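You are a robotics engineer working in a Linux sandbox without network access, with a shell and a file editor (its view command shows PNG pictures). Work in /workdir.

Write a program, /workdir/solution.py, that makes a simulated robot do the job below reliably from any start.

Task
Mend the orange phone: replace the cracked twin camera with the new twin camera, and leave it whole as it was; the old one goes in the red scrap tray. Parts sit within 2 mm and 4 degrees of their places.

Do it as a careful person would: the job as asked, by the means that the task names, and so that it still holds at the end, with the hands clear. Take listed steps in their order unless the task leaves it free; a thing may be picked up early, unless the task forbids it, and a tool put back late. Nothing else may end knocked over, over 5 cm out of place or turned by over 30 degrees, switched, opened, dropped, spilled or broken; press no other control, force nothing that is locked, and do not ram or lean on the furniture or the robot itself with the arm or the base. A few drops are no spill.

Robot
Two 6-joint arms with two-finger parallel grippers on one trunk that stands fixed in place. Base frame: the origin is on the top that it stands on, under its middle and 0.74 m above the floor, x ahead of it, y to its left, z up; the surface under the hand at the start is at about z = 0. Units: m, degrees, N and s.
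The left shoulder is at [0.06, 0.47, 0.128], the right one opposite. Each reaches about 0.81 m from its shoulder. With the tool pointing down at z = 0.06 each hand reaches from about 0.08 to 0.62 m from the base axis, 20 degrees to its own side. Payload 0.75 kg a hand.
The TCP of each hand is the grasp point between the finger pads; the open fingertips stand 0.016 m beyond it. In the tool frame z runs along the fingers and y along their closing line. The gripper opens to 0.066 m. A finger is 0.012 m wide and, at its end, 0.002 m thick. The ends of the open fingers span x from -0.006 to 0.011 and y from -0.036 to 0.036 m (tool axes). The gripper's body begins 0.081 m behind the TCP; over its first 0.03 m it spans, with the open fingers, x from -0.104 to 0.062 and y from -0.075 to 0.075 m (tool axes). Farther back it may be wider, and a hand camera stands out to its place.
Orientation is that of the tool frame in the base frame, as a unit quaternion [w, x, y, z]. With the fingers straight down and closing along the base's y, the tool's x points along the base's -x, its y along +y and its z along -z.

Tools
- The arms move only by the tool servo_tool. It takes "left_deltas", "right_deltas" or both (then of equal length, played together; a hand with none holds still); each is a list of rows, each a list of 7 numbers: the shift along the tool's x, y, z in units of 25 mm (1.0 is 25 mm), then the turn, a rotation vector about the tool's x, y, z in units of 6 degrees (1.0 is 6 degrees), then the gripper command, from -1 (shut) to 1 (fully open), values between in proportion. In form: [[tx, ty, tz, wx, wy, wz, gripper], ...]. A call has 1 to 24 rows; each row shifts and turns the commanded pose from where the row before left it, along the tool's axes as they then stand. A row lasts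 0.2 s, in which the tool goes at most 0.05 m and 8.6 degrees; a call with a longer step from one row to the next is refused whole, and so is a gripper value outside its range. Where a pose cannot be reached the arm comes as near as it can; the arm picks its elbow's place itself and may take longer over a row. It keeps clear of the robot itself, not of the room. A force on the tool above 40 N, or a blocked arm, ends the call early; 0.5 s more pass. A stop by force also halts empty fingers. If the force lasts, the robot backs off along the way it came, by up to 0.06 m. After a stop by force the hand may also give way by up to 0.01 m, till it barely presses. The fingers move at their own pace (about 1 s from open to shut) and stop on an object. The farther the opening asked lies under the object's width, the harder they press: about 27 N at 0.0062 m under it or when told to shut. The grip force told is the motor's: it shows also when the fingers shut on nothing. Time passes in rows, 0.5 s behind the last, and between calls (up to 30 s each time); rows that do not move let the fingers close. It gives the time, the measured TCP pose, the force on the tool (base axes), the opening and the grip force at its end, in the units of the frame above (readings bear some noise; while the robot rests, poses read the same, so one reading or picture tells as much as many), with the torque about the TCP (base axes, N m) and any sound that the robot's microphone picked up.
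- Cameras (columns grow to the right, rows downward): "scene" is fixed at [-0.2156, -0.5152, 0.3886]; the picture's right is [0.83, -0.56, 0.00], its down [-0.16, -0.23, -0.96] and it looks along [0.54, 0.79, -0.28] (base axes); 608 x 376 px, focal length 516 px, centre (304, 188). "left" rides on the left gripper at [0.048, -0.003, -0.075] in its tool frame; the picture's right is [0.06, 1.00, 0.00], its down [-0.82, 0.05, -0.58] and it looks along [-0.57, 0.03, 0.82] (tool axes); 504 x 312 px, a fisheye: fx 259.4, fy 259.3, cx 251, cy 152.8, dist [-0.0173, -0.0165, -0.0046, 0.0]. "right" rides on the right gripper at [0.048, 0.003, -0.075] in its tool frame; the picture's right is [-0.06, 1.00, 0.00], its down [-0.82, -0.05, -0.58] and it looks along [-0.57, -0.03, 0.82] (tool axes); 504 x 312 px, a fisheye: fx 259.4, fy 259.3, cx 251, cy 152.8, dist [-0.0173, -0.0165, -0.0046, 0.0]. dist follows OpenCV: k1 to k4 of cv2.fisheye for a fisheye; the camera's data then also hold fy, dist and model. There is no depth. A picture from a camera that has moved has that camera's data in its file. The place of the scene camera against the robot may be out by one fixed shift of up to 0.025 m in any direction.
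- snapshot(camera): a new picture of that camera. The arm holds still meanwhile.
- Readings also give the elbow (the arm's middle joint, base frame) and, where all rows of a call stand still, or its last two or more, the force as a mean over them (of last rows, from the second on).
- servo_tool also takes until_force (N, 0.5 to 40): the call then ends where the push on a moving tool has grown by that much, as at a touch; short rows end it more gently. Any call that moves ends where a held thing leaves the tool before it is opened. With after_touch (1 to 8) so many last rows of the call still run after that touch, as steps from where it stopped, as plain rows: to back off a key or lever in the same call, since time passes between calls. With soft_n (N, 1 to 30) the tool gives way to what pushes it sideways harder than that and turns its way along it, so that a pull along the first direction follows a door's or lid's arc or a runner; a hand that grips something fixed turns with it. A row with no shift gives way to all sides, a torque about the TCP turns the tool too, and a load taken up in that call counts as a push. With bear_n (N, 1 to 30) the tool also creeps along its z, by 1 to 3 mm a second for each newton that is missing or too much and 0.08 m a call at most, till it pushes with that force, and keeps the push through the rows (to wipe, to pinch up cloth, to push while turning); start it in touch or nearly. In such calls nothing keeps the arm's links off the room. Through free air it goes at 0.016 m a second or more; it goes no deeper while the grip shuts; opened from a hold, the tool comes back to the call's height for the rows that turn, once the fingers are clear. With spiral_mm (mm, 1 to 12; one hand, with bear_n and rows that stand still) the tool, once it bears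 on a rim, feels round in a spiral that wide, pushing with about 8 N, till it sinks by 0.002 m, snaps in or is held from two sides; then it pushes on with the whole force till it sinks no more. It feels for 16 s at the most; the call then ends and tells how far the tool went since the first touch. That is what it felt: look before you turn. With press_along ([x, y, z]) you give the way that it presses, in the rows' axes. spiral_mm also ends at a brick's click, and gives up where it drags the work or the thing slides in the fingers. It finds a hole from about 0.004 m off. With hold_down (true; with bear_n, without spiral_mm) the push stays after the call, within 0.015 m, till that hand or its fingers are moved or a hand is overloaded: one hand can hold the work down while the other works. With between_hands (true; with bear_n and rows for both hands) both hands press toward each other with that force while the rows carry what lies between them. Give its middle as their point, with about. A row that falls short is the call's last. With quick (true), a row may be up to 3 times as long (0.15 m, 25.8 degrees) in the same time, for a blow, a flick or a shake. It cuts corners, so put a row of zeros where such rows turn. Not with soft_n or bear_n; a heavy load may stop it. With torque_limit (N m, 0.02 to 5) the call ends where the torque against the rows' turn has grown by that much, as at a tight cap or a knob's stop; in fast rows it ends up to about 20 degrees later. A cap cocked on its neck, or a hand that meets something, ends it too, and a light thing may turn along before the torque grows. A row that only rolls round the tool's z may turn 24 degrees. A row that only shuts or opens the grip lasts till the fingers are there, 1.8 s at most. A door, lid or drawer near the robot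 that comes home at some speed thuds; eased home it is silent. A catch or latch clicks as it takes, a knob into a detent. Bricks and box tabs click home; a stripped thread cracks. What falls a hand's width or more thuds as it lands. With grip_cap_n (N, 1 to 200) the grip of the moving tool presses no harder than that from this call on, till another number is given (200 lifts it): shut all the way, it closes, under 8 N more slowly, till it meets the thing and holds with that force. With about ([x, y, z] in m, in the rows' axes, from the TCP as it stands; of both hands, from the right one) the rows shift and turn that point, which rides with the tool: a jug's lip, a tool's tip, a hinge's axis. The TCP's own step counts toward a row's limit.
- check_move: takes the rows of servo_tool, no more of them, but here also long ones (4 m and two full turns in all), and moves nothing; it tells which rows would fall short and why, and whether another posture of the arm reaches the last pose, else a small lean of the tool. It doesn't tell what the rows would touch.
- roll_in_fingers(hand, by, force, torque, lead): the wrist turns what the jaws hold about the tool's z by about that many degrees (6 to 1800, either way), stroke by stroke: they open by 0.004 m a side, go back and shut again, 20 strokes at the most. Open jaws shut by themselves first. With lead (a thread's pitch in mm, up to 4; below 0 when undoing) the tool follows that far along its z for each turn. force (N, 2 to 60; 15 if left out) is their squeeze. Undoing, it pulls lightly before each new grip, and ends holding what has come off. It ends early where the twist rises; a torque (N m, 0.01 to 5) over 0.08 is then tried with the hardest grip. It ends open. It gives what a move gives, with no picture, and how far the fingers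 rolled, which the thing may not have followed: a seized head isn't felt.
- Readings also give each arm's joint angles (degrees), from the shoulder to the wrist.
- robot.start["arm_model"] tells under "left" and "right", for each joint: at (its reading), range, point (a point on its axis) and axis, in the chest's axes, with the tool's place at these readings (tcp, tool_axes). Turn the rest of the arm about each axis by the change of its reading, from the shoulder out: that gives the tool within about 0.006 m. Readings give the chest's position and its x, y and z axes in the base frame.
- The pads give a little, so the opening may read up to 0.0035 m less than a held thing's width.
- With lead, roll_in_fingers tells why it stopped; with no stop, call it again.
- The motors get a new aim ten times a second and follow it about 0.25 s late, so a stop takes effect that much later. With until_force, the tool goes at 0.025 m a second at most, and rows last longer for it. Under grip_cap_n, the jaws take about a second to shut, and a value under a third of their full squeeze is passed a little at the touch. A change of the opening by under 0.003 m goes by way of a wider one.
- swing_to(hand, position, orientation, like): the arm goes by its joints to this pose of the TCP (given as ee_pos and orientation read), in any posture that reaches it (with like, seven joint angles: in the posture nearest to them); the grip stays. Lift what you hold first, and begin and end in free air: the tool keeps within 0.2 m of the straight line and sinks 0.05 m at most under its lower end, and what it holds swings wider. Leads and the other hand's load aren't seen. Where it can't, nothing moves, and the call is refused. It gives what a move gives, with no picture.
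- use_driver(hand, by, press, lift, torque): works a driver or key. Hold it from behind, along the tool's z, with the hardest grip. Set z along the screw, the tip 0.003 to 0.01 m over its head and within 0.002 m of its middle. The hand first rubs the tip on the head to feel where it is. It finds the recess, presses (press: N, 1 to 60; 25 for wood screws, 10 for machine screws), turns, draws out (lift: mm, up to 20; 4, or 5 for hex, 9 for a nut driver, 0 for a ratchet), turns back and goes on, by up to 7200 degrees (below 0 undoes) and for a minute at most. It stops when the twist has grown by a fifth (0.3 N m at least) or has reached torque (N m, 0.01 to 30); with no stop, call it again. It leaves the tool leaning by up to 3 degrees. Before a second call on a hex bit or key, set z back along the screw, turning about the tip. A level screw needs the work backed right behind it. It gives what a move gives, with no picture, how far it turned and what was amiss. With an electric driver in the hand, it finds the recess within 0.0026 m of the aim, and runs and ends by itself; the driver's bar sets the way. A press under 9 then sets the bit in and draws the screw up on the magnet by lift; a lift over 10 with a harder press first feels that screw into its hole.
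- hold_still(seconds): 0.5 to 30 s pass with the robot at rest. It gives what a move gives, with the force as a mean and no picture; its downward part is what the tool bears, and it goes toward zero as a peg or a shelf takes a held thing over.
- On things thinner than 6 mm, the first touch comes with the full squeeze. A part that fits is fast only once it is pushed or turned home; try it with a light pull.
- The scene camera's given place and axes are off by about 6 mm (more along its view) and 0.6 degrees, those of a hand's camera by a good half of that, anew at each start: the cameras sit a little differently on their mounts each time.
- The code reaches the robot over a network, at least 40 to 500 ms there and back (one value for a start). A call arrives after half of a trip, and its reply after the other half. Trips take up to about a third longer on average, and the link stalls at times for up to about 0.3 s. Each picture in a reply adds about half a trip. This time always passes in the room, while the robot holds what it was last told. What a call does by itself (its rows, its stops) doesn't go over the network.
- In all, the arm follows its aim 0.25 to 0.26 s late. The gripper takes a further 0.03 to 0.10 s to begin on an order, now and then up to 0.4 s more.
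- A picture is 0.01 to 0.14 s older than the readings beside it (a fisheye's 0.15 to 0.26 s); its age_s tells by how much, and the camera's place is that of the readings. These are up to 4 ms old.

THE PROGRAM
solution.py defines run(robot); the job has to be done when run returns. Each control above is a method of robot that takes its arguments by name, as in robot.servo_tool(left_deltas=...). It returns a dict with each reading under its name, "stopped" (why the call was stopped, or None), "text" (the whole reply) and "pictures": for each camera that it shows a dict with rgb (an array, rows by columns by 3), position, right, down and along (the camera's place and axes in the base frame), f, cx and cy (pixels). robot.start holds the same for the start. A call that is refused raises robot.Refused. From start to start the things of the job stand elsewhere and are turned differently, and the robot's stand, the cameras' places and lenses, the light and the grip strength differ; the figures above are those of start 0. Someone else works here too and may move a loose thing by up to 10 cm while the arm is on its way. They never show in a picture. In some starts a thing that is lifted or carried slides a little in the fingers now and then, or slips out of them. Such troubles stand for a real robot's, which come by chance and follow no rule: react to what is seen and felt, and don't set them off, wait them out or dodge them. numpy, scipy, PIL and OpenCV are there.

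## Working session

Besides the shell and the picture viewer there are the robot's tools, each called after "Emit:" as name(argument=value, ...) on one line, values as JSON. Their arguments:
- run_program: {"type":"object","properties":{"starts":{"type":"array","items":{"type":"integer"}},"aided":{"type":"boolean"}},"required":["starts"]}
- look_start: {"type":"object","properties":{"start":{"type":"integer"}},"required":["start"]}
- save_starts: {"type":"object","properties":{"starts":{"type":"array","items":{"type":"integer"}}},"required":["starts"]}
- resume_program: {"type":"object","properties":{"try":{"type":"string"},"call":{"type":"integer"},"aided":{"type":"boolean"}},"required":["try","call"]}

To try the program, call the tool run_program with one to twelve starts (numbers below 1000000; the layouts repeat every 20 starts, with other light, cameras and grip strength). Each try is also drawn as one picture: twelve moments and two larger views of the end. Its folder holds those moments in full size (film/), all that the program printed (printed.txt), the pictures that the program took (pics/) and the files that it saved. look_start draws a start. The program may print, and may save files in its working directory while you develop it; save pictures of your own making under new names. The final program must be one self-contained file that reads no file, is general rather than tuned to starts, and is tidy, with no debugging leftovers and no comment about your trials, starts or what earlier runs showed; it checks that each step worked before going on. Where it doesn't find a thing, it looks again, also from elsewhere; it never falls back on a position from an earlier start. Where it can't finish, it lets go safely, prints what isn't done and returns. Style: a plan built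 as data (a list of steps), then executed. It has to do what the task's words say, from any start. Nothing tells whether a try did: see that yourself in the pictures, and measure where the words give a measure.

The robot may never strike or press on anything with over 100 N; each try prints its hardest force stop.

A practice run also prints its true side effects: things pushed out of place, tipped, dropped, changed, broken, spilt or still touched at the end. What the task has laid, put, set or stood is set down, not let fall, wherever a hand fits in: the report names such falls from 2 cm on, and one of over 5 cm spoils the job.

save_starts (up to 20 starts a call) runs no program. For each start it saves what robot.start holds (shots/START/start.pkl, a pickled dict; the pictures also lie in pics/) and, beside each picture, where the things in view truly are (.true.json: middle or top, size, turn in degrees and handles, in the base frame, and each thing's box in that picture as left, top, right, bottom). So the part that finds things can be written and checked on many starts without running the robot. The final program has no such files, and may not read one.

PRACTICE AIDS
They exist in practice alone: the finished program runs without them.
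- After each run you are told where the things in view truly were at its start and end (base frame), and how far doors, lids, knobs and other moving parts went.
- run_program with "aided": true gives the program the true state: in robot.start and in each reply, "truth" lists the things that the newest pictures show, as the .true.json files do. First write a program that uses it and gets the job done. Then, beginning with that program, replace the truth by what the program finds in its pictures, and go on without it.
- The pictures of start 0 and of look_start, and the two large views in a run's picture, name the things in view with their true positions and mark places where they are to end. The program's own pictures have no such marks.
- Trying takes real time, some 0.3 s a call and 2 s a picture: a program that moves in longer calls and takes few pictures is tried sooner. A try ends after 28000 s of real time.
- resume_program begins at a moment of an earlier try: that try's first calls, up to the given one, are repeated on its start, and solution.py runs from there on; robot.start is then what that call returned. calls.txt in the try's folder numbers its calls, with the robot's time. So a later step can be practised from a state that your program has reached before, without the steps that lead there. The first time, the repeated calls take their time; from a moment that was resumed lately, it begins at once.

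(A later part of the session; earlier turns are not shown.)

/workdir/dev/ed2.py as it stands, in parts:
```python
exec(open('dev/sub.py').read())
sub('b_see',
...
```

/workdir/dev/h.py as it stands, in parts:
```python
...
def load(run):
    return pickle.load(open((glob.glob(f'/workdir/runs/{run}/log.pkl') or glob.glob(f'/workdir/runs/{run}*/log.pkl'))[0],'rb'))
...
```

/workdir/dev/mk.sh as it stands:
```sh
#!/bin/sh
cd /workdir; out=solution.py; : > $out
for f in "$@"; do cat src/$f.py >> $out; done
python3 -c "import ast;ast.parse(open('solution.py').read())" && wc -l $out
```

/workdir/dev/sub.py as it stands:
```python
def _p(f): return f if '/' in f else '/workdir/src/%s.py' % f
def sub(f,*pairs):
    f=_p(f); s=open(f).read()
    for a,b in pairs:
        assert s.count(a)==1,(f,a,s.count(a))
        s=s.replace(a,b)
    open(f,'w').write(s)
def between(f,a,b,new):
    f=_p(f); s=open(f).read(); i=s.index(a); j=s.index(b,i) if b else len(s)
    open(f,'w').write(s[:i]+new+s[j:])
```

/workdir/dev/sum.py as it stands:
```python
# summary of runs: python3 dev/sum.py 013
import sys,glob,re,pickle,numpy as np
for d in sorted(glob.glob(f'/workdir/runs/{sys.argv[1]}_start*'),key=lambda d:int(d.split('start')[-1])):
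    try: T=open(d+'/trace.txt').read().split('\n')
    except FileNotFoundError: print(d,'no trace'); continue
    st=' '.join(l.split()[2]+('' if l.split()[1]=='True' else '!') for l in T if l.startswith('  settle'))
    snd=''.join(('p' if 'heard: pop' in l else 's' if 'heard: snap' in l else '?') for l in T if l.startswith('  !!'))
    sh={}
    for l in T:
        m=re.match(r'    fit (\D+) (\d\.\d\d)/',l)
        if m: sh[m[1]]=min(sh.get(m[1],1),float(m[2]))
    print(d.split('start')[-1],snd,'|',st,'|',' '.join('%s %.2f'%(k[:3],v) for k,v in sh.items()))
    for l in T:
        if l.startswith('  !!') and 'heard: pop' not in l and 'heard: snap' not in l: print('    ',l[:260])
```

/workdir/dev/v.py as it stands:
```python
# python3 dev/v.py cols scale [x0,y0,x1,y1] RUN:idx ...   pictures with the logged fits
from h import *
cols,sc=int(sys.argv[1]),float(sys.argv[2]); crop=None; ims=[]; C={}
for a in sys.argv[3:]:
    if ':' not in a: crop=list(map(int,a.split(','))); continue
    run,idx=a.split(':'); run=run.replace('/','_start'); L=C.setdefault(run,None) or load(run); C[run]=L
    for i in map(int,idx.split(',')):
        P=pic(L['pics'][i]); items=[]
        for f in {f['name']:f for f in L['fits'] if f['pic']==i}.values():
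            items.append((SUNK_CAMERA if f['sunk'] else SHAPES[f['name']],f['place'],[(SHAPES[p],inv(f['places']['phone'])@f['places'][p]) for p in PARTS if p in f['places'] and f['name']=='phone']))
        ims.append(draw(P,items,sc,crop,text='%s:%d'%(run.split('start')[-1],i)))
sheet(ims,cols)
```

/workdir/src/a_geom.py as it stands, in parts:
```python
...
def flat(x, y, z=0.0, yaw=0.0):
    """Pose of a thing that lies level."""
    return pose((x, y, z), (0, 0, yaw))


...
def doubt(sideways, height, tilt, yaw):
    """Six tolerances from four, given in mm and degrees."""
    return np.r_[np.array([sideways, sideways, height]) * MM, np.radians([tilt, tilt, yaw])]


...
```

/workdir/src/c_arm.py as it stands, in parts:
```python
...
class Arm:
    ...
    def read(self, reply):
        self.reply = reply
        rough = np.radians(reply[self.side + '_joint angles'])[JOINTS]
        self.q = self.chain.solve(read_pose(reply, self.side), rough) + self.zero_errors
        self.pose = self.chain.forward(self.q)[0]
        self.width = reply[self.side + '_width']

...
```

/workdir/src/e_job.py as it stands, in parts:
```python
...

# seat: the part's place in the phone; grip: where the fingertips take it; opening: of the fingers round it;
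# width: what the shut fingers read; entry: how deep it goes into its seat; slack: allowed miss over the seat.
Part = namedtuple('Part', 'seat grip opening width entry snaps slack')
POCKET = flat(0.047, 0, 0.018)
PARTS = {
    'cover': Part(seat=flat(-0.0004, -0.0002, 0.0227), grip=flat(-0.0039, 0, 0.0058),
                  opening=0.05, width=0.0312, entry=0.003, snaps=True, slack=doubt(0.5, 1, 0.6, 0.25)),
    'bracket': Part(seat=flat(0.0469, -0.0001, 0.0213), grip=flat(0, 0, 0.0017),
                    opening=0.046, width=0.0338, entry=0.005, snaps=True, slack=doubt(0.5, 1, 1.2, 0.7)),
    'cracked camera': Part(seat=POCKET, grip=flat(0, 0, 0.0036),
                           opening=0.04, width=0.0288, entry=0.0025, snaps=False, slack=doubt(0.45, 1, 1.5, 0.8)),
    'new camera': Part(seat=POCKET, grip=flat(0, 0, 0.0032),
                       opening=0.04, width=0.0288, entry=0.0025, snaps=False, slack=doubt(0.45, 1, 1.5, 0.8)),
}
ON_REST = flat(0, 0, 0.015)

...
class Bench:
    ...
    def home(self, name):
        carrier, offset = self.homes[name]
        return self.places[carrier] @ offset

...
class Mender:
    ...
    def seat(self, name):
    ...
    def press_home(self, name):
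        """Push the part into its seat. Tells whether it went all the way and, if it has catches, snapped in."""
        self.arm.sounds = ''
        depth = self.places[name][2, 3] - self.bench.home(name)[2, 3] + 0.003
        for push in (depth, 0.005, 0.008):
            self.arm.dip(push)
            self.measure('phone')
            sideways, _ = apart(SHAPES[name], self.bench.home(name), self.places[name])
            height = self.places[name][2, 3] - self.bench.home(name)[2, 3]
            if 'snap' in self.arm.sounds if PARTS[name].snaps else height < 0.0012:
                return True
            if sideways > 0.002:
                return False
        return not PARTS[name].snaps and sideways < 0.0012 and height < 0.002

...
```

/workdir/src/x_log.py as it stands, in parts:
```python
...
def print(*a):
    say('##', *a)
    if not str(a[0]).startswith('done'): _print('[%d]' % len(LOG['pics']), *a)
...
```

```bash
cd /workdir; python3 dev/sum.py 027 | cut -c1-220; sed -n '/^12 /,/^29 /p' runs/027_start68/trace.txt | grep -v settle | cut -c1-150; cd dev; python3 v.py 3 1.6 100,20,420,200 027/68:18,19,20,21,22,23,24,25,26
```

```text
62 ppsps | 0 0 0 1 2 4 0 3 3 2 2 1 3 5 3 0 0 3 2 7 | pho 0.91 cov 0.99 bra 0.00 cra 0.60 tra 1.00 res 0.98 new 0.54
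63 ppss | 1 1 0 0 0 13 0 2 2 0 0 2 0 6 1 2 5 | pho 0.90 cov 0.99 bra 0.89 cra 0.60 tra 1.00 res 0.99 new 0.53
64 ppsps | 1 5 0 4 0 5 1 3 4 0 2 8 0 5 1 2 | pho 0.91 cov 0.99 bra 0.82 cra 0.61 tra 1.00 res 0.98 new 0.52
65 ppsps | 0 3 0 8 0 10 1 2 2 2 0 2 2 0 6 7 6 0 11 0 | pho 0.91 cov 0.99 bra 0.97 cra 0.67 tra 1.00 res 0.98 new 0.70
66 ppss | 0 4 2 1 0 1 4 1 1 2 1 0 2 0 1 2 | pho 0.89 cov 0.99 bra 0.94 cra 0.55 tra 1.00 res 0.95 new 0.49
67 ppss | 0 1 0 0 0 2 1 4 1 2 1 1 5 0 7 5 | pho 0.88 cov 0.98 bra 0.75 cra 0.55 tra 1.00 res 0.98 new 0.00
68 ppss | 3 2 0 1 1 0 0 3 1 1 1 0 1 2 0 3 1 0 | pho 0.86 cov 0.98 bra 0.00 cra 0.00 tra 1.00 res 0.99 new 0.00
69 ppss | 0 0 0 0 4 3 1 5 3 0 1 9 0 3 4 | pho 0.93 cov 0.99 bra 0.84 cra 0.66 tra 1.00 res 0.99 new 0.57
70 ppss | 0 4 0 1 0 2 0 3 1 3 0 2 0 2 6 | pho 0.94 cov 0.99 bra 0.91 cra 0.64 tra 1.00 res 0.98 new 0.49
71 ppss | 0 2 0 0 0 8 1 1 6 0 2 3 1 3 0 0 10 2 | pho 0.82 cov 0.99 bra 0.98 cra 0.59 tra 1.00 res 0.99 new 0.45
72 ppss | 0 2 2 1 0 1 6 0 2 2 0 0 2 0 5 3 | pho 0.74 cov 0.00 bra 0.82 cra 0.65 tra 1.00 res 0.98 new 0.52
73 ppss | 0 1 0 1 0 2 0 4 11 1 5 1 4 3 1 0 0 11 4 10 | pho 0.84 cov 0.99 bra 0.77 cra 0.49 tra 1.00 res 0.98 new 0.53
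12 lay_aside.choose_spot t=60 tips [359.94 247.58 121.3 ] w 50.1 Fz -3.3
13 lay_aside.pick.approach t=63 tips [395.74  96.9   51.21] w 46.1 Fz -1.0
    fit phone 0.97/143 [ 0.1   0.13  0.77 -0.16 -0.12 -0.29] 
    fit bracket 0.99/127 [-0.21 -0.04  0.69  0.31 -0.35  0.23] home [-0.21 -0.04  0.69  0.31 -0.35  0.23]
14 lay_aside.pick.measure t=65 tips [394.69  96.92  32.93] w 46.1 Fz 5.5
    fit phone 0.98/135 [-0.05 -0.06  1.   -0.1   0.04  0.04] 
    fit bracket 1.00/120 [-0.13  0.02  0.31  0.34 -0.5   0.31] home [-0.13  0.02  0.31  0.34 -0.5   0.31]
15 lay_aside.pick.measure t=68 tips [395.72  97.75  24.55] w 46.0 Fz -3.2
    fit phone 0.98/120 [-0.11  0.15  1.19 -0.02  0.09  0.11] 
    fit bracket 0.99/117 [-0.12  0.02  0.23  0.19 -0.61  0.17] home [-0.12  0.02  0.23  0.19 -0.61  0.17]
  !! lay_aside.pick.dip {'heard': 'pop'} heard: pop
16 lay_aside.pick t=71 tips [396.83  96.51  32.92] w 34.0 Fz -5.9
    truth camera bracket [398, 99, 32] -90.0 1
    fit bracket 0.97/109 [-0.13  0.07  0.07  0.44  0.28  0.04] home [ 1.07 -1.18  8.46  0.06 -0.8   0.2 ]
17 lay_aside.locate t=85 tips [380.1  249.39  52.36] w 45.6 Fz -8.3
    truth camera bracket [383, 249, 3] -90.0 0
    fit bracket 0.99/144 [ 0.44 -1.85 -0.44 -0.36  0.05 -0.33] 
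## done: take the bracket off
18 scrap.pick.approach t=87 tips [397.6   98.01  52.46] w 39.6 Fz -2.1
    fit phone 0.93/177 [-0.08 -0.43  0.74 -0.35 -0.14 -0.04] 
    fit cracked camera 0.69/61 [-0.13 -0.12  0.04  0.   -0.   -0.  ] home [-0.13 -0.12  0.04  0.   -0.   -0.  ]
19 scrap.pick.measure t=90 tips [395.9   98.48  30.73] w 39.6 Fz -4.2
    fit phone 0.94/178 [ 0.45  0.25  0.99 -0.1   0.07  0.09] 
    fit cracked camera 0.67/59 [-0.28  0.03  0.02 -0.    0.    0.21] home [-0.28  0.03  0.02 -0.    0.    0.21]
20 scrap.pick.measure t=92 tips [395.8   97.72  22.21] w 39.6 Fz 4.7
    fit phone 0.86/151 [-0.35 -0.09  1.13  0.16  0.06  0.03] 
    fit cracked camera 0.67/59 [-0.38 -0.03  0.04 -0.    0.    0.23] home [-0.38 -0.03  0.04 -0.    0.    0.23]
## put the cracked camera in the scrap tray: the fingers read 33.9 mm on the cracked camera
21 scrap.pick.approach t=99 tips [394.84  97.63  52.76] w 39.9 Fz -1.2
    fit cracked camera 0.82/0 face [394.55  96.81  21.63   0.     0.     0.  ]
22 scrap.pick.measure t=102 tips [395.4   96.88  32.02] w 39.9 Fz 4.8
    fit phone 0.94/161 [ 0.04  0.27  1.11  0.    0.03 -0.2 ] 
    fit cracked camera 0.66/58 [-0.34  0.02  0.03  0.01 -0.    0.26] home [-0.34  0.02  0.03  0.01 -0.    0.26]
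23 scrap.pick.measure t=107 tips [395.69  97.1   22.87] w 39.9 Fz 1.4
    fit phone 0.87/152 [-0.11 -0.2   0.8   0.11 -0.06  0.12] 
    fit cracked camera 0.68/60 [-0.35  0.03  0.07 -0.    0.    0.38] home [-0.35  0.03  0.07 -0.    0.    0.38]
24 scrap.pick t=110 tips [397.51  96.21  27.44] w 28.8 Fz -3.5
    truth cracked twin camera [399, 98, 26] -90.0 1
    fit cracked camera 0.00/12 [ 0.11  0.    1.18 -0.01  0.    0.01] home [ 1.17 -1.31  5.82 -0.74 -0.34  0.37]
    fit cracked camera 0.52/29 [ 0.23 -0.    2.31  0.01  0.01 -0.02] home [ 1.28 -1.3   6.95 -0.72 -0.34  0.34]
25 scrap.approach t=115 tips [304.22 -41.15  37.91] w 28.8 Fz -2.4
    truth cracked twin camera [306, -39, 37] -90.0 1
    fit cracked camera 0.68/38 [ 0.08 -0.   -0.33  0.01  0.01 -0.03] 
    fit tray 1.00/52 [-1.02  0.31  0.75 -0.45  0.05 -0.12] 
26 scrap.locate t=123 tips [301.93 -43.19  52.33] w 39.8 Fz -1.6
    truth cracked twin camera [303, -40, 8] -90.0 0
    fit cracked camera 0.70/0 face [301.04 -42.83   4.7    0.02   0.01  -0.28]
## done: put the cracked camera in the scrap tray
27 seat.pick.approach t=127 tips [275.09 213.77  52.87] w 39.8 Fz -1.7
    fit rest 1.00/95 [ 0.73 -0.12  1.08 -0.08  0.14 -0.29] 
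    fit new camera 1.00/88 [-0.05  0.12 -0.11 -0.    0.09 -0.06] home [-0.05  0.12 -0.11 -0.    0.09 -0.06]
28 seat.pick.measure t=130 tips [278.36 212.81  26.59] w 39.8 Fz -1.5
    fit rest 0.99/88 [-0.16 -0.1   0.97 -0.11  0.02  0.11] 
    fit new camera 1.00/88 [ 0.07 -0.03 -0.17  0.    0.16 -0.12] home [ 0.07 -0.03 -0.17  0.    0.16 -0.12]
29 seat.pick.measure t=133 tips [279.18 212.87  18.81] w 39.8 Fz 0.3
```

View /workdir/dev/a.png

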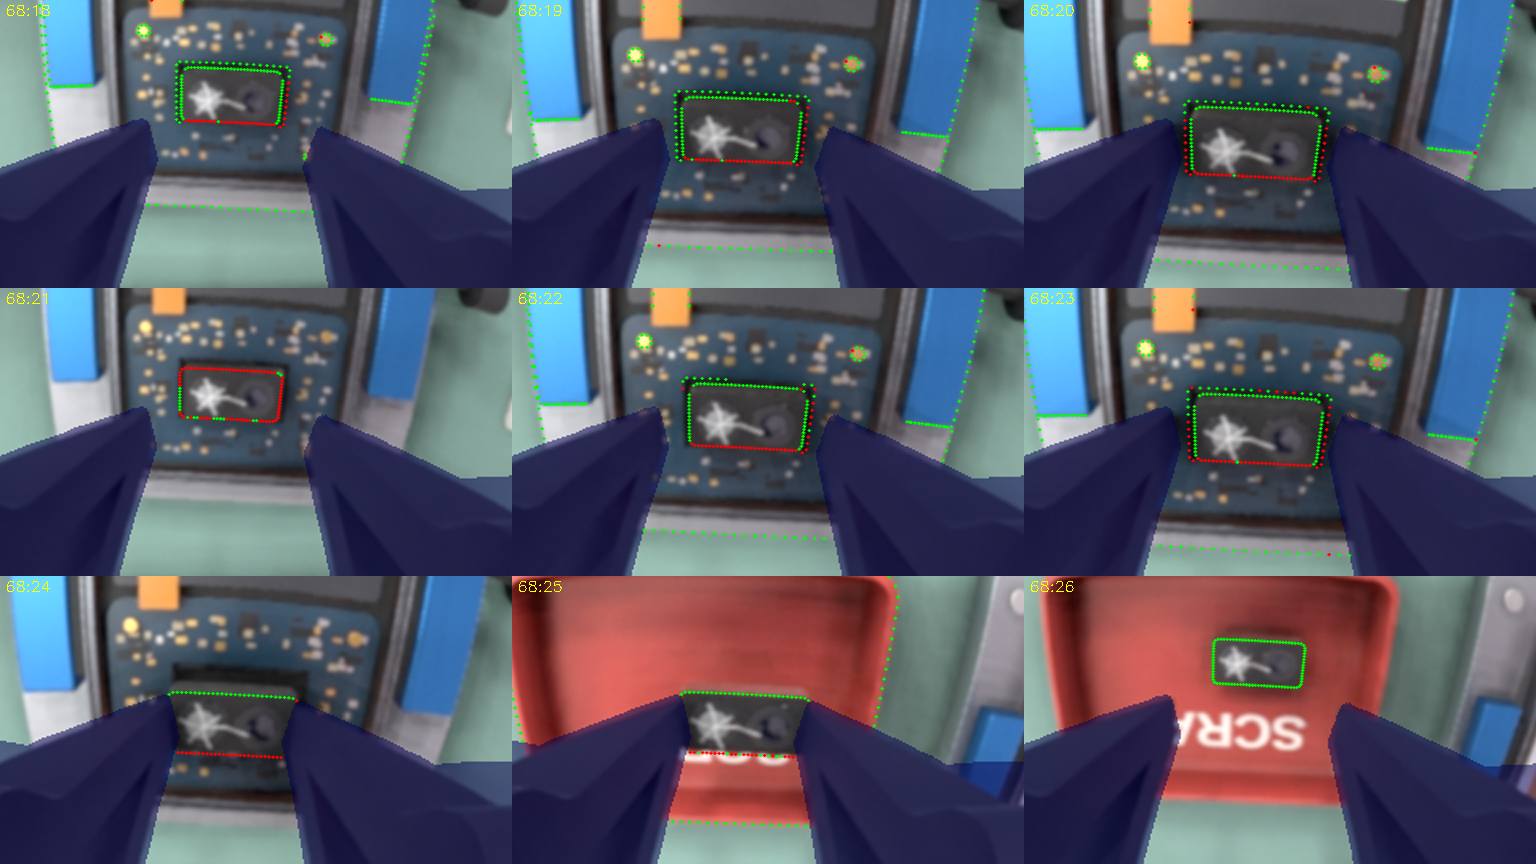

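```bash
cd /workdir; for s in 62 64 65; do echo == $s; grep "^  !!" runs/027_start$s/trace.txt | cut -c1-130; done; sed -n '/^3[6-9] seat.pick.appr/,/^5[2-9] /p' runs/027_start62/trace.txt | grep -v "fit phone" | cut -c1-140 | head -60
```

```text
== 62
  !! lay_aside.pick.grip {'heard': 'pop'} heard: pop
  !! lay_aside.pick.dip {'heard': 'pop'} heard: pop
  !! seat.press_home.dip {'heard': 'snap'} heard: snap
  !! seat.dip {'heard': 'pop'} heard: pop
  !! seat.press_home.dip {'heard': 'snap'} heard: snap
== 64
  !! lay_aside.pick.grip {'heard': 'pop'} heard: pop
  !! lay_aside.pick.grip {'heard': 'pop'} heard: pop
  !! seat.press_home.dip {'heard': 'snap'} heard: snap
  !! seat.dip {'heard': 'pop'} heard: pop
  !! seat.press_home.dip {'heard': 'snap'} heard: snap
== 65
  !! lay_aside.pick.grip {'heard': 'pop'} heard: pop
  !! lay_aside.pick.grip {'heard': 'pop'} heard: pop
  !! seat.press_home.dip {'heard': 'snap'} heard: snap
  !! seat.dip {'heard': 'pop'} heard: pop
  !! seat.press_home.dip {'heard': 'snap'} heard: snap
```

```bash
cd /workdir; for s in 62 65; do echo == $s; awk '/done: put the new camera in/{f=1} /done: put the bracket back/{f=0} f' runs/027_start$s/trace.txt | grep -v "fit phone" | cut -c1-140 | tail -n +9 | head -48; done
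```

```text
== 62
35 seat.pick.approach t=198 tips [139.45 123.66  50.87] w 46.0 Fz -0.6
    fit bracket 1.00/142 [ 0.4  -1.18  1.62 -0.48 -1.03 -0.06] 
  settle True 2
36 seat.pick.measure t=204 tips [137.32 119.82  12.88] w 46.0 Fz -0.4
    fit bracket 0.92/112 [-0.33  0.51 -0.27  0.32  0.08  0.06] 
  settle True 2
37 seat.pick.measure t=210 tips [136.93 120.84   4.11] w 45.9 Fz 1.7
    fit bracket 0.93/110 [-0.62 -0.15 -0.01  0.01 -0.12  0.22] 
  settle True 1
38 seat.pick.measure t=212 tips [135.4  120.13   4.39] w 46.2 Fz 0.6
    truth camera bracket [132, 119, 3] -84.0 0
    fit bracket 0.97/114 [-1.45 -0.42  0.23 -0.09 -0.02 -0.47] 
  settle True 3
39 seat.pick.measure t=217 tips [134.57 119.12   4.78] w 46.2 Fz -1.7
    fit bracket 0.89/105 [ 0.43 -0.15 -0.03 -0.12 -0.05 -0.03] 
40 seat.pick t=222 tips [134.73 117.1   13.13] w 33.7 Fz -7.3
    truth camera bracket [132, 116, 12] -83.0 1
    fit bracket 0.82/94 [ 0.13 -0.41  0.29  0.04 -0.11  0.36] 
41 seat.approach t=229 tips [397.92 102.54  40.17] w 33.7 Fz -1.3
    truth camera bracket [395, 98, 40] -90.0 1
    fit bracket 0.84/96 [-0.09  0.01 -0.05  0.03  0.24 -0.02] home [-2.54 -2.23 15.92 -0.44  0.42 -0.07]
42 seat.line_up.measure t=231 tips [399.26 103.13  34.21] w 33.7 Fz 5.4
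    truth camera bracket [396, 99, 34] -90.0 0
    fit bracket 0.99/113 [ 0.06 -0.01  0.   -0.05 -0.43 -0.02] home [-0.56 -1.43  9.83 -0.2  -0.05 -0.25]
  settle True 5
43 seat.line_up.measure t=239 tips [400.82 103.42  31.55] w 33.7 Fz -0.9
    truth camera bracket [398, 99, 31] -90.0 0
    fit bracket 0.99/113 [-0.04 -0.    0.11  0.04  0.25  0.07] home [ 0.78 -0.88  7.13  0.27 -0.11 -0.17]
44 seat.press_home.measure t=243 tips [400.42 102.98  27.26] w 33.7 Fz 6.2
    truth new twin camera [397, 100, 24] -90.0 8
    truth camera bracket [397, 99, 27] -90.0 1
    fit bracket 0.97/111 [ 0.05  0.05  0.32  0.6  -0.59 -0.07] home [ 0.17 -1.6   3.43  1.   -0.26 -0.25]
45 seat.press_home.measure t=246 tips [401.05 102.01  26.95] w 33.7 Fz 4.2
    truth new twin camera [398, 99, 24] -88.0 8
    truth camera bracket [398, 97, 27] -90.0 1
    fit bracket 0.99/113 [ 0.02  0.03  0.1   0.37 -0.21  0.15] home [ 1.03 -2.07  3.03  1.23 -0.74 -0.01]
46 seat.line_up.measure t=250 tips [400.11 103.01  32.87] w 33.7 Fz -2.9
    truth new twin camera [397, 100, 22] -90.0 0
    truth camera bracket [397, 98, 33] -90.0 1
    fit bracket 0.99/113 [ 0.01  0.03 -0.08  0.07 -0.1  -0.02] home [-0.09 -1.34  9.12 -0.45  0.07 -0.06]
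  settle True 3
47 seat.line_up.measure t=255 tips [401.1  103.8   30.61] w 33.7 Fz -0.4
    truth camera bracket [398, 99, 31] -90.0 0
    fit bracket 0.99/113 [-0.04 -0.03  0.03 -0.16  0.34  0.  ] home [ 0.77 -0.84  6.61 -0.22  0.1  -0.05]
  !! seat.press_home.dip {'heard': 'snap'} heard: snap
48 seat.press_home.measure t=259 tips [400.14 104.49  23.67] w 33.7 Fz 7.4
    truth new twin camera [397, 100, 22] -91.0 0
    truth camera bracket [397, 100, 24] -90.0 0
== 65
    fit bracket 0.99/116 [ 0.06  0.02 -0.24  0.14  0.02  0.07] 
37 seat.pick t=206 tips [206.82  90.79  10.21] w 33.8 Fz -3.9
    truth camera bracket [209, 98, 11] -90.0 1
    fit bracket 1.00/113 [-0.82 -0.08  0.41  0.13 -0.1   0.04] 
38 seat.approach t=213 tips [392.21  88.42  39.79] w 33.8 Fz -0.7
    truth camera bracket [394, 98, 40] -90.0 0
    fit bracket 0.97/110 [-0.11  0.03  0.05  0.08  0.25  0.08] home [-3.23 -1.68 17.24 -0.19  0.52  0.08]
39 seat.line_up.measure t=215 tips [395.19  90.11  33.08] w 33.8 Fz 5.4
    truth camera bracket [397, 100, 34] -90.0 0
    fit bracket 1.00/112 [ 0.05 -0.01  0.11  0.02 -0.44 -0.02] home [-0.18  0.16  9.98  0.1  -0.38  0.06]
  settle True 2
40 seat.line_up.measure t=218 tips [395.63  89.39  29.7 ] w 33.8 Fz -2.0
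    truth camera bracket [397, 99, 30] -90.0 0
    fit bracket 1.00/113 [-0.01  0.   -0.04  0.02  0.35  0.01] home [ 0.23 -0.58  6.44  0.05 -0.03  0.04]
  !! seat.press_home.dip {'heard': 'snap'} heard: snap
41 seat.press_home.measure t=222 tips [395.44  90.15  23.04] w 33.8 Fz 2.9
    truth camera bracket [397, 100, 24] -90.0 0
    fit bracket 0.98/110 [ 0.15  0.02 -0.15  0.01 -0.32  0.09] home [ 0.28  0.15 -0.31  0.68 -0.07  0.14]
42 seat.measure t=226 tips [395.59  89.81  36.85] w 46.1 Fz -6.9
    fit bracket 1.00/122 [ 0.09  0.05 -0.13  0.14 -0.15  0.14] home [ 0.09  0.05 -0.13  0.14 -0.15  0.14]
```

```bash
cd /workdir; for s in 62 64 65; do echo == $s; grep -B12 -A8 "seat.dip" runs/027_start$s/trace.txt | grep -v "fit phone" | cut -c1-140; done
```

```text
== 62
58 seat.press_home.measure t=300 tips [349.58 103.55  29.9 ] w 31.4 Fz 5.7
    truth orange phone cover [350, 100, 32] -90.0 0
    fit cover 1.00/124 [ 0.03  0.05 -0.07 -0.1  -0.06 -0.09] home [-0.07  0.17  0.61  0.18 -0.08  0.1 ]
59 seat.press_home.measure t=303 tips [350.07 103.98  28.71] w 31.4 Fz 10.1
    truth orange phone cover [350, 100, 31] -90.0 0
    fit cover 1.00/124 [-0.04 -0.19  0.28 -0.49 -0.22  0.02] home [ 0.17  0.12 -0.44 -0.06 -0.17  0.21]
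60 seat.press_home.measure t=306 tips [350.07 103.98  28.51] w 31.4 Fz 13.1
    fit cover 1.00/124 [-0.01 -0.    0.09  0.02  0.03  0.  ] home [-0.07  0.   -0.18  0.03 -0.14  0.21]
  !! seat.dip {'heard': 'pop'} heard: pop
61 seat.line_up.measure t=311 tips [349.91 104.31  37.57] w 30.8 Fz -0.1
    truth orange phone cover [350, 100, 40] -90.0 0
    fit cover 1.00/122 [-0.12  0.01  0.18  0.01  0.24 -0.02] home [-0.37  0.15  9.17 -0.17  0.09  0.33]
  settle True 7
62 seat.line_up.measure t=321 tips [350.53 103.11  33.82] w 30.8 Fz 0.7
    truth orange phone cover [351, 99, 37] -90.0 0
    fit cover 1.00/122 [ 0.11  0.01 -0.16 -0.01 -0.06  0.  ] home [ 0.63 -0.87  5.16 -0.26 -0.17 -0.01]
== 64
    fit cover 1.00/125 [ 0.17 -0.04 -0.19 -0.12 -0.03  0.03] home [ 0.43 -0.96  4.5  -0.3   0.14  0.08]
49 seat.press_home.measure t=283 tips [348.71 102.32  29.81] w 31.6 Fz 5.4
    truth orange phone cover [350, 100, 31] -90.0 0
    fit cover 1.00/125 [ 0.09  0.03  0.06 -0.05 -0.37 -0.01] home [ 0.62  0.01  0.72 -0.12  0.03 -0.07]
50 seat.press_home.measure t=286 tips [348.39 102.88  28.63] w 31.6 Fz 10.1
    fit cover 1.00/125 [-0.07 -0.17  0.17 -0.33 -0.11  0.02] home [-0.16  0.44 -0.83  0.01 -0.11 -0.02]
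51 seat.press_home.measure t=290 tips [348.37 102.82  28.54] w 31.5 Fz 9.2
    fit cover 1.00/125 [ 0.06 -0.04  0.14 -0.2  -0.14  0.02] home [ 0.05 -0.04  0.06 -0.1  -0.18  0.03]
  !! seat.dip {'heard': 'pop'} heard: pop
52 seat.line_up.measure t=295 tips [348.26 102.65  34.87] w 31.5 Fz -1.1
    truth orange phone cover [350, 100, 38] -90.0 0
    fit cover 1.00/125 [-0.05 -0.02  0.08  0.03  0.1  -0.03] home [-0.14 -0.04  6.43  0.25  0.19 -0.11]
  settle True 2
53 seat.line_up.measure t=298 tips [349.04 101.92  33.16] w 31.5 Fz -2.4
    truth orange phone cover [351, 99, 36] -90.0 0
    fit cover 1.00/125 [ 0.08 -0.01 -0.07 -0.11  0.01  0.01] home [ 0.93 -0.61  4.7  -0.41  0.26 -0.06]
== 65
56 seat.press_home.measure t=293 tips [344.89  90.35  29.12] w 31.2 Fz 6.1
    truth orange phone cover [350, 100, 32] -90.0 1
    fit cover 1.00/124 [ 0.1   0.01  0.05 -0.17 -0.35 -0.02] home [ 0.79  0.09  1.21  0.3  -0.04 -0.02]
57 seat.press_home.measure t=296 tips [344.45  91.07  27.84] w 31.1 Fz 10.5
    truth orange phone cover [350, 100, 31] -90.0 0
    fit cover 1.00/122 [-0.08 -0.36  0.39 -1.07 -0.3  -0.07] home [-0.24  0.35 -0.4  -0.37  0.01 -0.09]
58 seat.press_home.measure t=299 tips [344.55  91.07  27.74] w 31.1 Fz 7.8
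    fit cover 1.00/122 [-0.01 -0.02  0.09 -0.03  0.02  0.01] home [ 0.02  0.13  0.08 -0.3  -0.2  -0.06]
  !! seat.dip {'heard': 'pop'} heard: pop
59 seat.line_up.measure t=303 tips [344.88  91.73  33.97] w 31.1 Fz -1.3
    truth orange phone cover [350, 100, 38] -90.0 0
    fit cover 1.00/122 [-0.18  0.05  0.25 -0.01  0.14 -0.08] home [ 0.07  0.91  6.56  0.06 -0.12 -0.05]
  settle True 11
60 seat.line_up.measure t=318 tips [345.42  90.12  32.1 ] w 31.1 Fz -1.9
    truth orange phone cover [351, 99, 36] -90.0 0
    fit cover 1.00/122 [ 0.17 -0.04 -0.19 -0.01 -0.04  0.05] home [ 0.91 -0.76  4.62 -0.39  0.29  0.01]
```

```bash
cd /workdir/dev; python3 - <<'EOF'
from h import *
for s,rng in ((62,(57,58,59,60)),(64,(48,49,50,51)),(65,(55,56,57,58))):
    L=load('027_start%d'%s)
    print(s,[ (i,[k for k in L['pics'][i]['keys'] if not k.startswith(('left','right'))]) for i in rng][1:2])
    print([i for i,e in enumerate(L['pics']) if 'heard' in e['keys']])
    print([(c['by'][-18:],c['t'],c['text']) for c in L['calls'] if c['pic'] in rng[1:] and 'dip' in c['by']])
EOF
grep -n "snap\b" ../runs/027_start6[245]/calls.txt | head; sed -n 175,186p ../runs/027_start62/calls.txt | cut -c1-200
```

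```text
62 [(58, ['stopped', 'text', 'taken', 'truth', 'pictures'])]
[]
[('eat.press_home.dip', 299.8, ''), ('eat.press_home.dip', 302.7, ''), ('eat.press_home.dip', 306.0, '')]
64 [(49, ['stopped', 'text', 'taken', 'truth', 'pictures'])]
[]
[('eat.press_home.dip', 283.3, ''), ('eat.press_home.dip', 286.4, ''), ('eat.press_home.dip', 289.8, '')]
65 [(56, ['stopped', 'text', 'taken', 'truth', 'pictures'])]
[]
[('eat.press_home.dip', 293.0, ''), ('eat.press_home.dip', 295.8, ''), ('eat.press_home.dip', 298.9, '')]
175 299.8 s servo_tool
176 300.3 s snapshot
177 302.7 s servo_tool
178 303.2 s snapshot
179 306.0 s servo_tool
180 306.5 s snapshot
181 309.1 s servo_tool
182 310.7 s servo_tool
183 311.1 s snapshot
184 312.8 s servo_tool
185 314.1 s servo_tool
186 315.5 s servo_tool
```

```bash
cd /workdir/dev; cat > snaps.py <<'EOF'
import glob,re,sys,collections
C=collections.Counter(); ex=collections.defaultdict(list)
for d in sorted(glob.glob('/workdir/runs/0[12]*_start*/trace.txt')):
    if d.split('/')[3][:3]<sys.argv[1]: continue
    T=open(d).read().split('\n'); seq=None; snap=False
    def flush():
        global seq
        if seq and seq[0][0]!='new camera':
            k=(seq[0][0],''.join('S' if s[1] else '-' for s in seq)); C[k]+=1; ex[k].append((d.split('/')[3].replace('_start','/'),[s[2:] for s in seq]))
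        seq=None
    for i,l in enumerate(T):
        if 'heard: snap' in l: snap=True
        m=re.match(r'(\d+) (\S+) .*Fz (\S+)',l)
        if m:
            if 'press_home' in m[2]:
                f=next(x for x in T[i:] if x.startswith('    fit'))
                name=re.match(r'    fit (\D+) ',f)[1]; h=f.split('home')[-1].strip(' []').split()
                try: h=[round(float(x),1) for x in h[:3]]
                except: h=None
                seq=(seq or [])+[(name,snap,h,float(m[3]))]; snap=False
            else: flush(); snap=False
for k in sorted(C):
    print(k,C[k])
    if k[1]!='S':
        for e in ex[k][-5:]: print('    ',e)
EOF
python3 snaps.py 017
```

```text
('bracket', '-') 3
     ('017/22', [([1.4, -2.8, 3.7], 9.7)])
     ('017/28', [([1.6, -1.1, 3.7], 5.3)])
     ('024/56', [([1.7, -1.3, 3.0], 4.2)])
('bracket', '--') 1
     ('027/62', [([0.2, -1.6, 3.4], 6.2), ([1.0, -2.1, 3.0], 4.2)])
('bracket', 'S') 39
('cover', '---') 6
     ('024/56', [([0.8, 0.9, 0.6], 3.6), ([0.5, 0.4, 1.1], 9.5), ([0.4, -0.0, 1.0], 8.7)])
     ('027/62', [([-0.1, 0.2, 0.6], 5.7), ([0.2, 0.1, -0.4], 10.1), ([-0.1, 0.0, -0.2], 13.1)])
     ('027/64', [([0.6, 0.0, 0.7], 5.4), ([-0.2, 0.4, -0.8], 10.1), ([0.1, -0.0, 0.1], 9.2)])
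     ('027/65', [([0.2, -0.2, 0.9], 4.3), ([0.3, -0.5, 0.9], 11.3), ([0.2, -0.7, 1.1], 12.0)])
     ('027/65', [([0.8, 0.1, 1.2], 6.1), ([-0.2, 0.3, -0.4], 10.5), ([0.0, 0.1, 0.1], 7.8)])
('cover', '--S') 3
     ('018/41', [([0.4, -0.5, 0.8], 5.9), ([0.6, -0.4, 0.8], 10.8), ([0.3, 0.3, -0.1], 11.2)])
     ('022/49', [([0.3, 1.1, 0.7], 3.9), ([0.1, 0.7, 0.7], 7.8), ([0.1, 0.4, 0.6], 8.0)])
     ('023/55', [([0.8, -1.1, 2.7], 7.9), ([0.7, -0.8, 0.4], 4.7), ([-0.2, 0.3, -0.4], 11.3)])
('cover', '-S') 5
     ('017/24', [([0.2, 0.1, 0.7], 6.1), ([0.1, 0.2, -0.3], 5.3)])
     ('017/28', [([-1.0, 0.4, 0.6], 5.0), ([0.1, -0.0, 0.0], 4.5)])
     ('023/52', [([0.5, 0.2, 0.8], 6.2), ([0.1, 0.5, -0.0], 8.8)])
     ('027/64', [([0.7, -0.4, 0.6], 5.1), ([-0.2, 0.2, 0.0], 11.4)])
     ('027/68', [([0.3, -0.1, 0.8], 6.3), ([-0.4, -0.2, -0.0], 2.3)])
('cover', 'S') 31
```

```bash
cd /workdir; python3 - <<'EOF'
exec(open('dev/sub.py').read())
between('e_job',"# seat: the part's place","POCKET =","""# seat: the part's place in the phone; grip: where the fingertips take it; opening: of the fingers round it;
# width: what the shut fingers read; entry: how deep it goes into its seat; push: how far beyond the seat
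# the hand first aims; snaps: whether it has catches; slack: allowed miss over the seat.
Part = namedtuple('Part', 'seat grip opening width entry push snaps slack')
""")
between('e_job',"PARTS = {","ON_REST =","""PARTS = {
    'cover': Part(seat=flat(-0.0004, -0.0002, 0.0227), grip=flat(-0.0039, 0, 0.0058), opening=0.05, width=0.0312,
                  entry=0.003, push=0.009, snaps=True, slack=doubt(0.5, 1, 0.6, 0.25)),
    'bracket': Part(seat=flat(0.0469, -0.0001, 0.0213), grip=flat(0, 0, 0.0017), opening=0.046, width=0.0338,
                    entry=0.005, push=0.003, snaps=True, slack=doubt(0.5, 1, 1.2, 0.7)),
    'new camera': Part(seat=POCKET, grip=flat(0, 0, 0.0032), opening=0.04, width=0.0288,
                       entry=0.0025, push=0.003, snaps=False, slack=doubt(0.45, 1, 1.5, 0.8)),
}
PARTS['cracked camera'] = PARTS['new camera']._replace(grip=flat(0, 0, 0.0036))
""")
sub('e_job',("self.bench.home(name)[2, 3] + 0.003\n        for push","self.bench.home(name)[2, 3] + PARTS[name].push\n        for push"))
EOF
grep -n "def dip" -A6 src/c_arm.py; dev/mk.sh a_geom b_see c_arm d_shapes e_job x_log
```

```text
127:    def dip(self, depth, pace=0.0012):
128-        """Go down (or up) a few millimetres by the shoulder alone, which keeps the tool steadiest sideways."""
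129-        turn = self.SHOULDER * -depth / self.chain.forward(self.q)[1][2, 1]
130-        count = int(abs(depth) / pace) + 1
131-        self.play([self.command(self.q + turn * k / count, np.sign(turn)) for k in range(count + 1)])
132-
133-    def settle(self, target, slack, carried=np.eye(4), floor=None, tries=24):
1276 solution.py
```

Emit:
run_program(starts=[64,65], aided=true)

```text
start 64: the program ran to its end; ended at 304 s after 179 calls; force stops 0; side effects: none; picture: runs/028_start64/film.png
truly, at the start (base frame, m): new twin camera middle [0.398, 0.281, 0.019], turned -72.0 degrees; orange phone cover middle [0.35, 0.1, 0.031], turned -90.0 degrees; cracked twin camera middle [0.397, 0.1, 0.022], turned -90.0 degrees; scrap top [0.31, -0.055, 0.004], turned -90.0 degrees; red scrap tray middle [0.31, -0.055, 0.011], turned -90.0 degrees; camera rest middle [0.398, 0.281, 0.008], turned -72.0 degrees; camera leaflet middle [0.597, 0.087, 0.133], turned -84.0 degrees; front shell middle [0.395, -0.288, 0.019], turned -90.0 degrees; rubber keypad middle [0.27, -0.288, 0.017], turned -90.0 degrees; front parts board middle [0.35, -0.335, 0.008], turned -90.0 degrees; logic board middle [0.395, -0.382, 0.017], turned -90.0 degrees; small display middle [0.27, -0.382, 0.017], turned -90.0 degrees
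truly, at the end (base frame, m): new twin camera middle [0.397, 0.1, 0.022], turned -90.0 degrees; camera bracket middle [0.397, 0.1, 0.024], turned -90.0 degrees; orange phone cover middle [0.35, 0.1, 0.031], turned -90.0 degrees; cracked twin camera middle [0.303, -0.04, 0.008], turned -90.0 degrees; scrap top [0.31, -0.055, 0.004], turned -90.0 degrees; small display middle [0.27, -0.382, 0.017], turned -90.0 degrees; logic board middle [0.395, -0.382, 0.017], turned -90.0 degrees; camera rest middle [0.398, 0.281, 0.008], turned -72.0 degrees; front parts board middle [0.35, -0.335, 0.008], turned -90.0 degrees; rubber keypad middle [0.27, -0.288, 0.017], turned -90.0 degrees; front shell middle [0.395, -0.288, 0.019], turned -90.0 degrees; red scrap tray middle [0.31, -0.055, 0.011], turned -90.0 degrees; keypad phone leaflet middle [0.609, -0.52, 0.133], turned -90.0 degrees; slim battery middle [0.27, -0.647, 0.018], turned -90.0 degrees; camera leaflet middle [0.597, 0.087, 0.133], turned -84.0 degrees; rear parts board middle [0.35, -0.705, 0.008], turned -90.0 degrees
[17] take the bracket off: stopped in row 6 (left hand): the held thing left the tool; the commanded pose is now the measured one
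pics 52 calls 126 time 304.1

start 65: the program ran to its end; ended at 286 s after 183 calls; force stops 0; side effects: none; picture: runs/028_start65/film.png
truly, at the start (base frame, m): new twin camera middle [0.369, 0.282, 0.019], turned -71.0 degrees; orange phone cover middle [0.35, 0.1, 0.031], turned -90.0 degrees; cracked twin camera middle [0.397, 0.1, 0.022], turned -90.0 degrees; scrap top [0.31, -0.055, 0.004], turned -90.0 degrees; red scrap tray middle [0.31, -0.055, 0.011], turned -90.0 degrees; camera rest middle [0.369, 0.282, 0.008], turned -71.0 degrees; front shell middle [0.395, -0.288, 0.019], turned -90.0 degrees; rubber keypad middle [0.27, -0.288, 0.017], turned -90.0 degrees; camera leaflet middle [0.572, 0.196, 0.133], turned -83.0 degrees; front parts board middle [0.35, -0.335, 0.008], turned -90.0 degrees; logic board middle [0.395, -0.382, 0.017], turned -90.0 degrees; small display middle [0.27, -0.382, 0.017], turned -90.0 degrees
truly, at the end (base frame, m): new twin camera middle [0.397, 0.1, 0.022], turned -90.0 degrees; camera bracket middle [0.397, 0.1, 0.024], turned -90.0 degrees; orange phone cover middle [0.35, 0.1, 0.031], turned -90.0 degrees; cracked twin camera middle [0.302, -0.038, 0.008], turned -90.0 degrees; scrap top [0.31, -0.055, 0.004], turned -90.0 degrees; camera rest middle [0.369, 0.282, 0.008], turned -71.0 degrees; small display middle [0.27, -0.382, 0.017], turned -90.0 degrees; logic board middle [0.395, -0.382, 0.017], turned -90.0 degrees; front parts board middle [0.35, -0.335, 0.008], turned -90.0 degrees; rubber keypad middle [0.27, -0.288, 0.017], turned -90.0 degrees; front shell middle [0.395, -0.288, 0.019], turned -90.0 degrees; camera leaflet middle [0.572, 0.196, 0.133], turned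 -83.0 degrees; red scrap tray middle [0.31, -0.055, 0.011], turned -90.0 degrees; keypad phone leaflet middle [0.609, -0.52, 0.133], turned -90.0 degrees; slim battery middle [0.27, -0.647, 0.018], turned -90.0 degrees; rear parts board middle [0.35, -0.705, 0.008], turned -90.0 degrees
pics 52 calls 130 time 285.9
```

```bash
cd /workdir; python3 dev/snaps.py 028; sed -n '/^15 /,/^20 /p' runs/028_start64/trace.txt | cut -c1-170; grep -h "press_home" runs/028_start6[45]/trace.txt | cut -c1-120; grep -l "left the" runs/*/trace.txt; cd dev; python3 v.py 3 1 028/64:15,16,17
```

```text
('bracket', 'S') 2
('cover', 'S') 2
15 lay_aside.pick.measure t=84 tips [398.93 103.36  23.95] w 46.2 Fz -2.8
    fit phone 0.99/145 [-0.34  0.66  1.01  0.04  0.09 -0.07] 
    fit bracket 0.98/115 [ 0.07 -0.   -0.23  0.22 -0.39  0.13] home [ 0.07 -0.   -0.23  0.22 -0.39  0.13]
  !! lay_aside.pick.grip {'heard': 'pop'} heard: pop
16 lay_aside.pick t=90 tips [400.43 101.4   31.57] w 33.8 Fz -1.3
    truth camera bracket [399, 98, 31] -90.0 1
    fit bracket 1.00/112 [ 0.5  -0.13  0.25 -0.11 -0.1  -0.02] home [ 1.5  -2.23  7.25 -0.81 -1.05  0.11]
  !! lay_aside.set_down.travel.move {'stopped': 'stopped in row 6 (left hand): the held thing left the tool; the commanded pose is now the measured one', 'stopped in row 
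## take the bracket off: stopped in row 6 (left hand): the held thing left the tool; the commanded pose is now the measured one
17 lay_aside.locate t=106 tips [205.05 106.02  55.42] w 65.6 Fz -1.9
    truth camera bracket [206, 103, 3] -90.0 0
    fit bracket 1.00/146 [-0.01 -0.64 -4.7  -0.42  0.25  0.14] 
## done: take the bracket off
18 scrap.pick.approach t=109 tips [397.3  103.82  55.62] w 39.9 Fz -2.0
    fit phone 0.97/213 [-0.1  -0.24  0.95  0.    0.09 -0.12] 
    fit cracked camera 0.70/62 [-0.25 -0.06  0.04  0.02  0.   -0.47] home [-0.25 -0.06  0.04  0.02  0.   -0.47]
  settle True 0
19 scrap.pick.measure t=112 tips [397.95 103.21  31.42] w 39.9 Fz 4.8
    fit phone 0.94/202 [ 0.24 -0.2   1.07  0.02  0.07  0.07] 
    fit cracked camera 0.69/61 [-0.36 -0.01  0.02 -0.01 -0.    0.07] home [-0.36 -0.01  0.02 -0.01 -0.    0.07]
  settle True 6
20 scrap.pick.measure t=124 tips [398.85 103.64  22.61] w 39.9 Fz -3.3
32 seat.press_home.measure t=208 tips [399.49 103.46  22.19] w 28.9 Fz 1.7
  !! seat.press_home.dip {'heard': 'snap'} heard: snap
41 seat.press_home.measure t=253 tips [400.07 103.15  24.33] w 33.8 Fz 7.5
  !! seat.press_home.dip {'heard': 'snap'} heard: snap
50 seat.press_home.measure t=296 tips [348.96 102.7   28.36] w 30.8 Fz 11.5
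32 seat.press_home.measure t=202 tips [395.73  89.94  21.39] w 28.7 Fz 5.8
  !! seat.press_home.dip {'heard': 'snap'} heard: snap
41 seat.press_home.measure t=243 tips [396.38  90.11  22.38] w 33.9 Fz 2.2
  !! seat.press_home.dip {'heard': 'snap'} heard: snap
50 seat.press_home.measure t=278 tips [344.81  90.85  27.12] w 30.9 Fz 10.2
runs/019_start42/trace.txt
runs/022_start49/trace.txt
runs/024_start56/trace.txt
runs/028_start64/trace.txt
```

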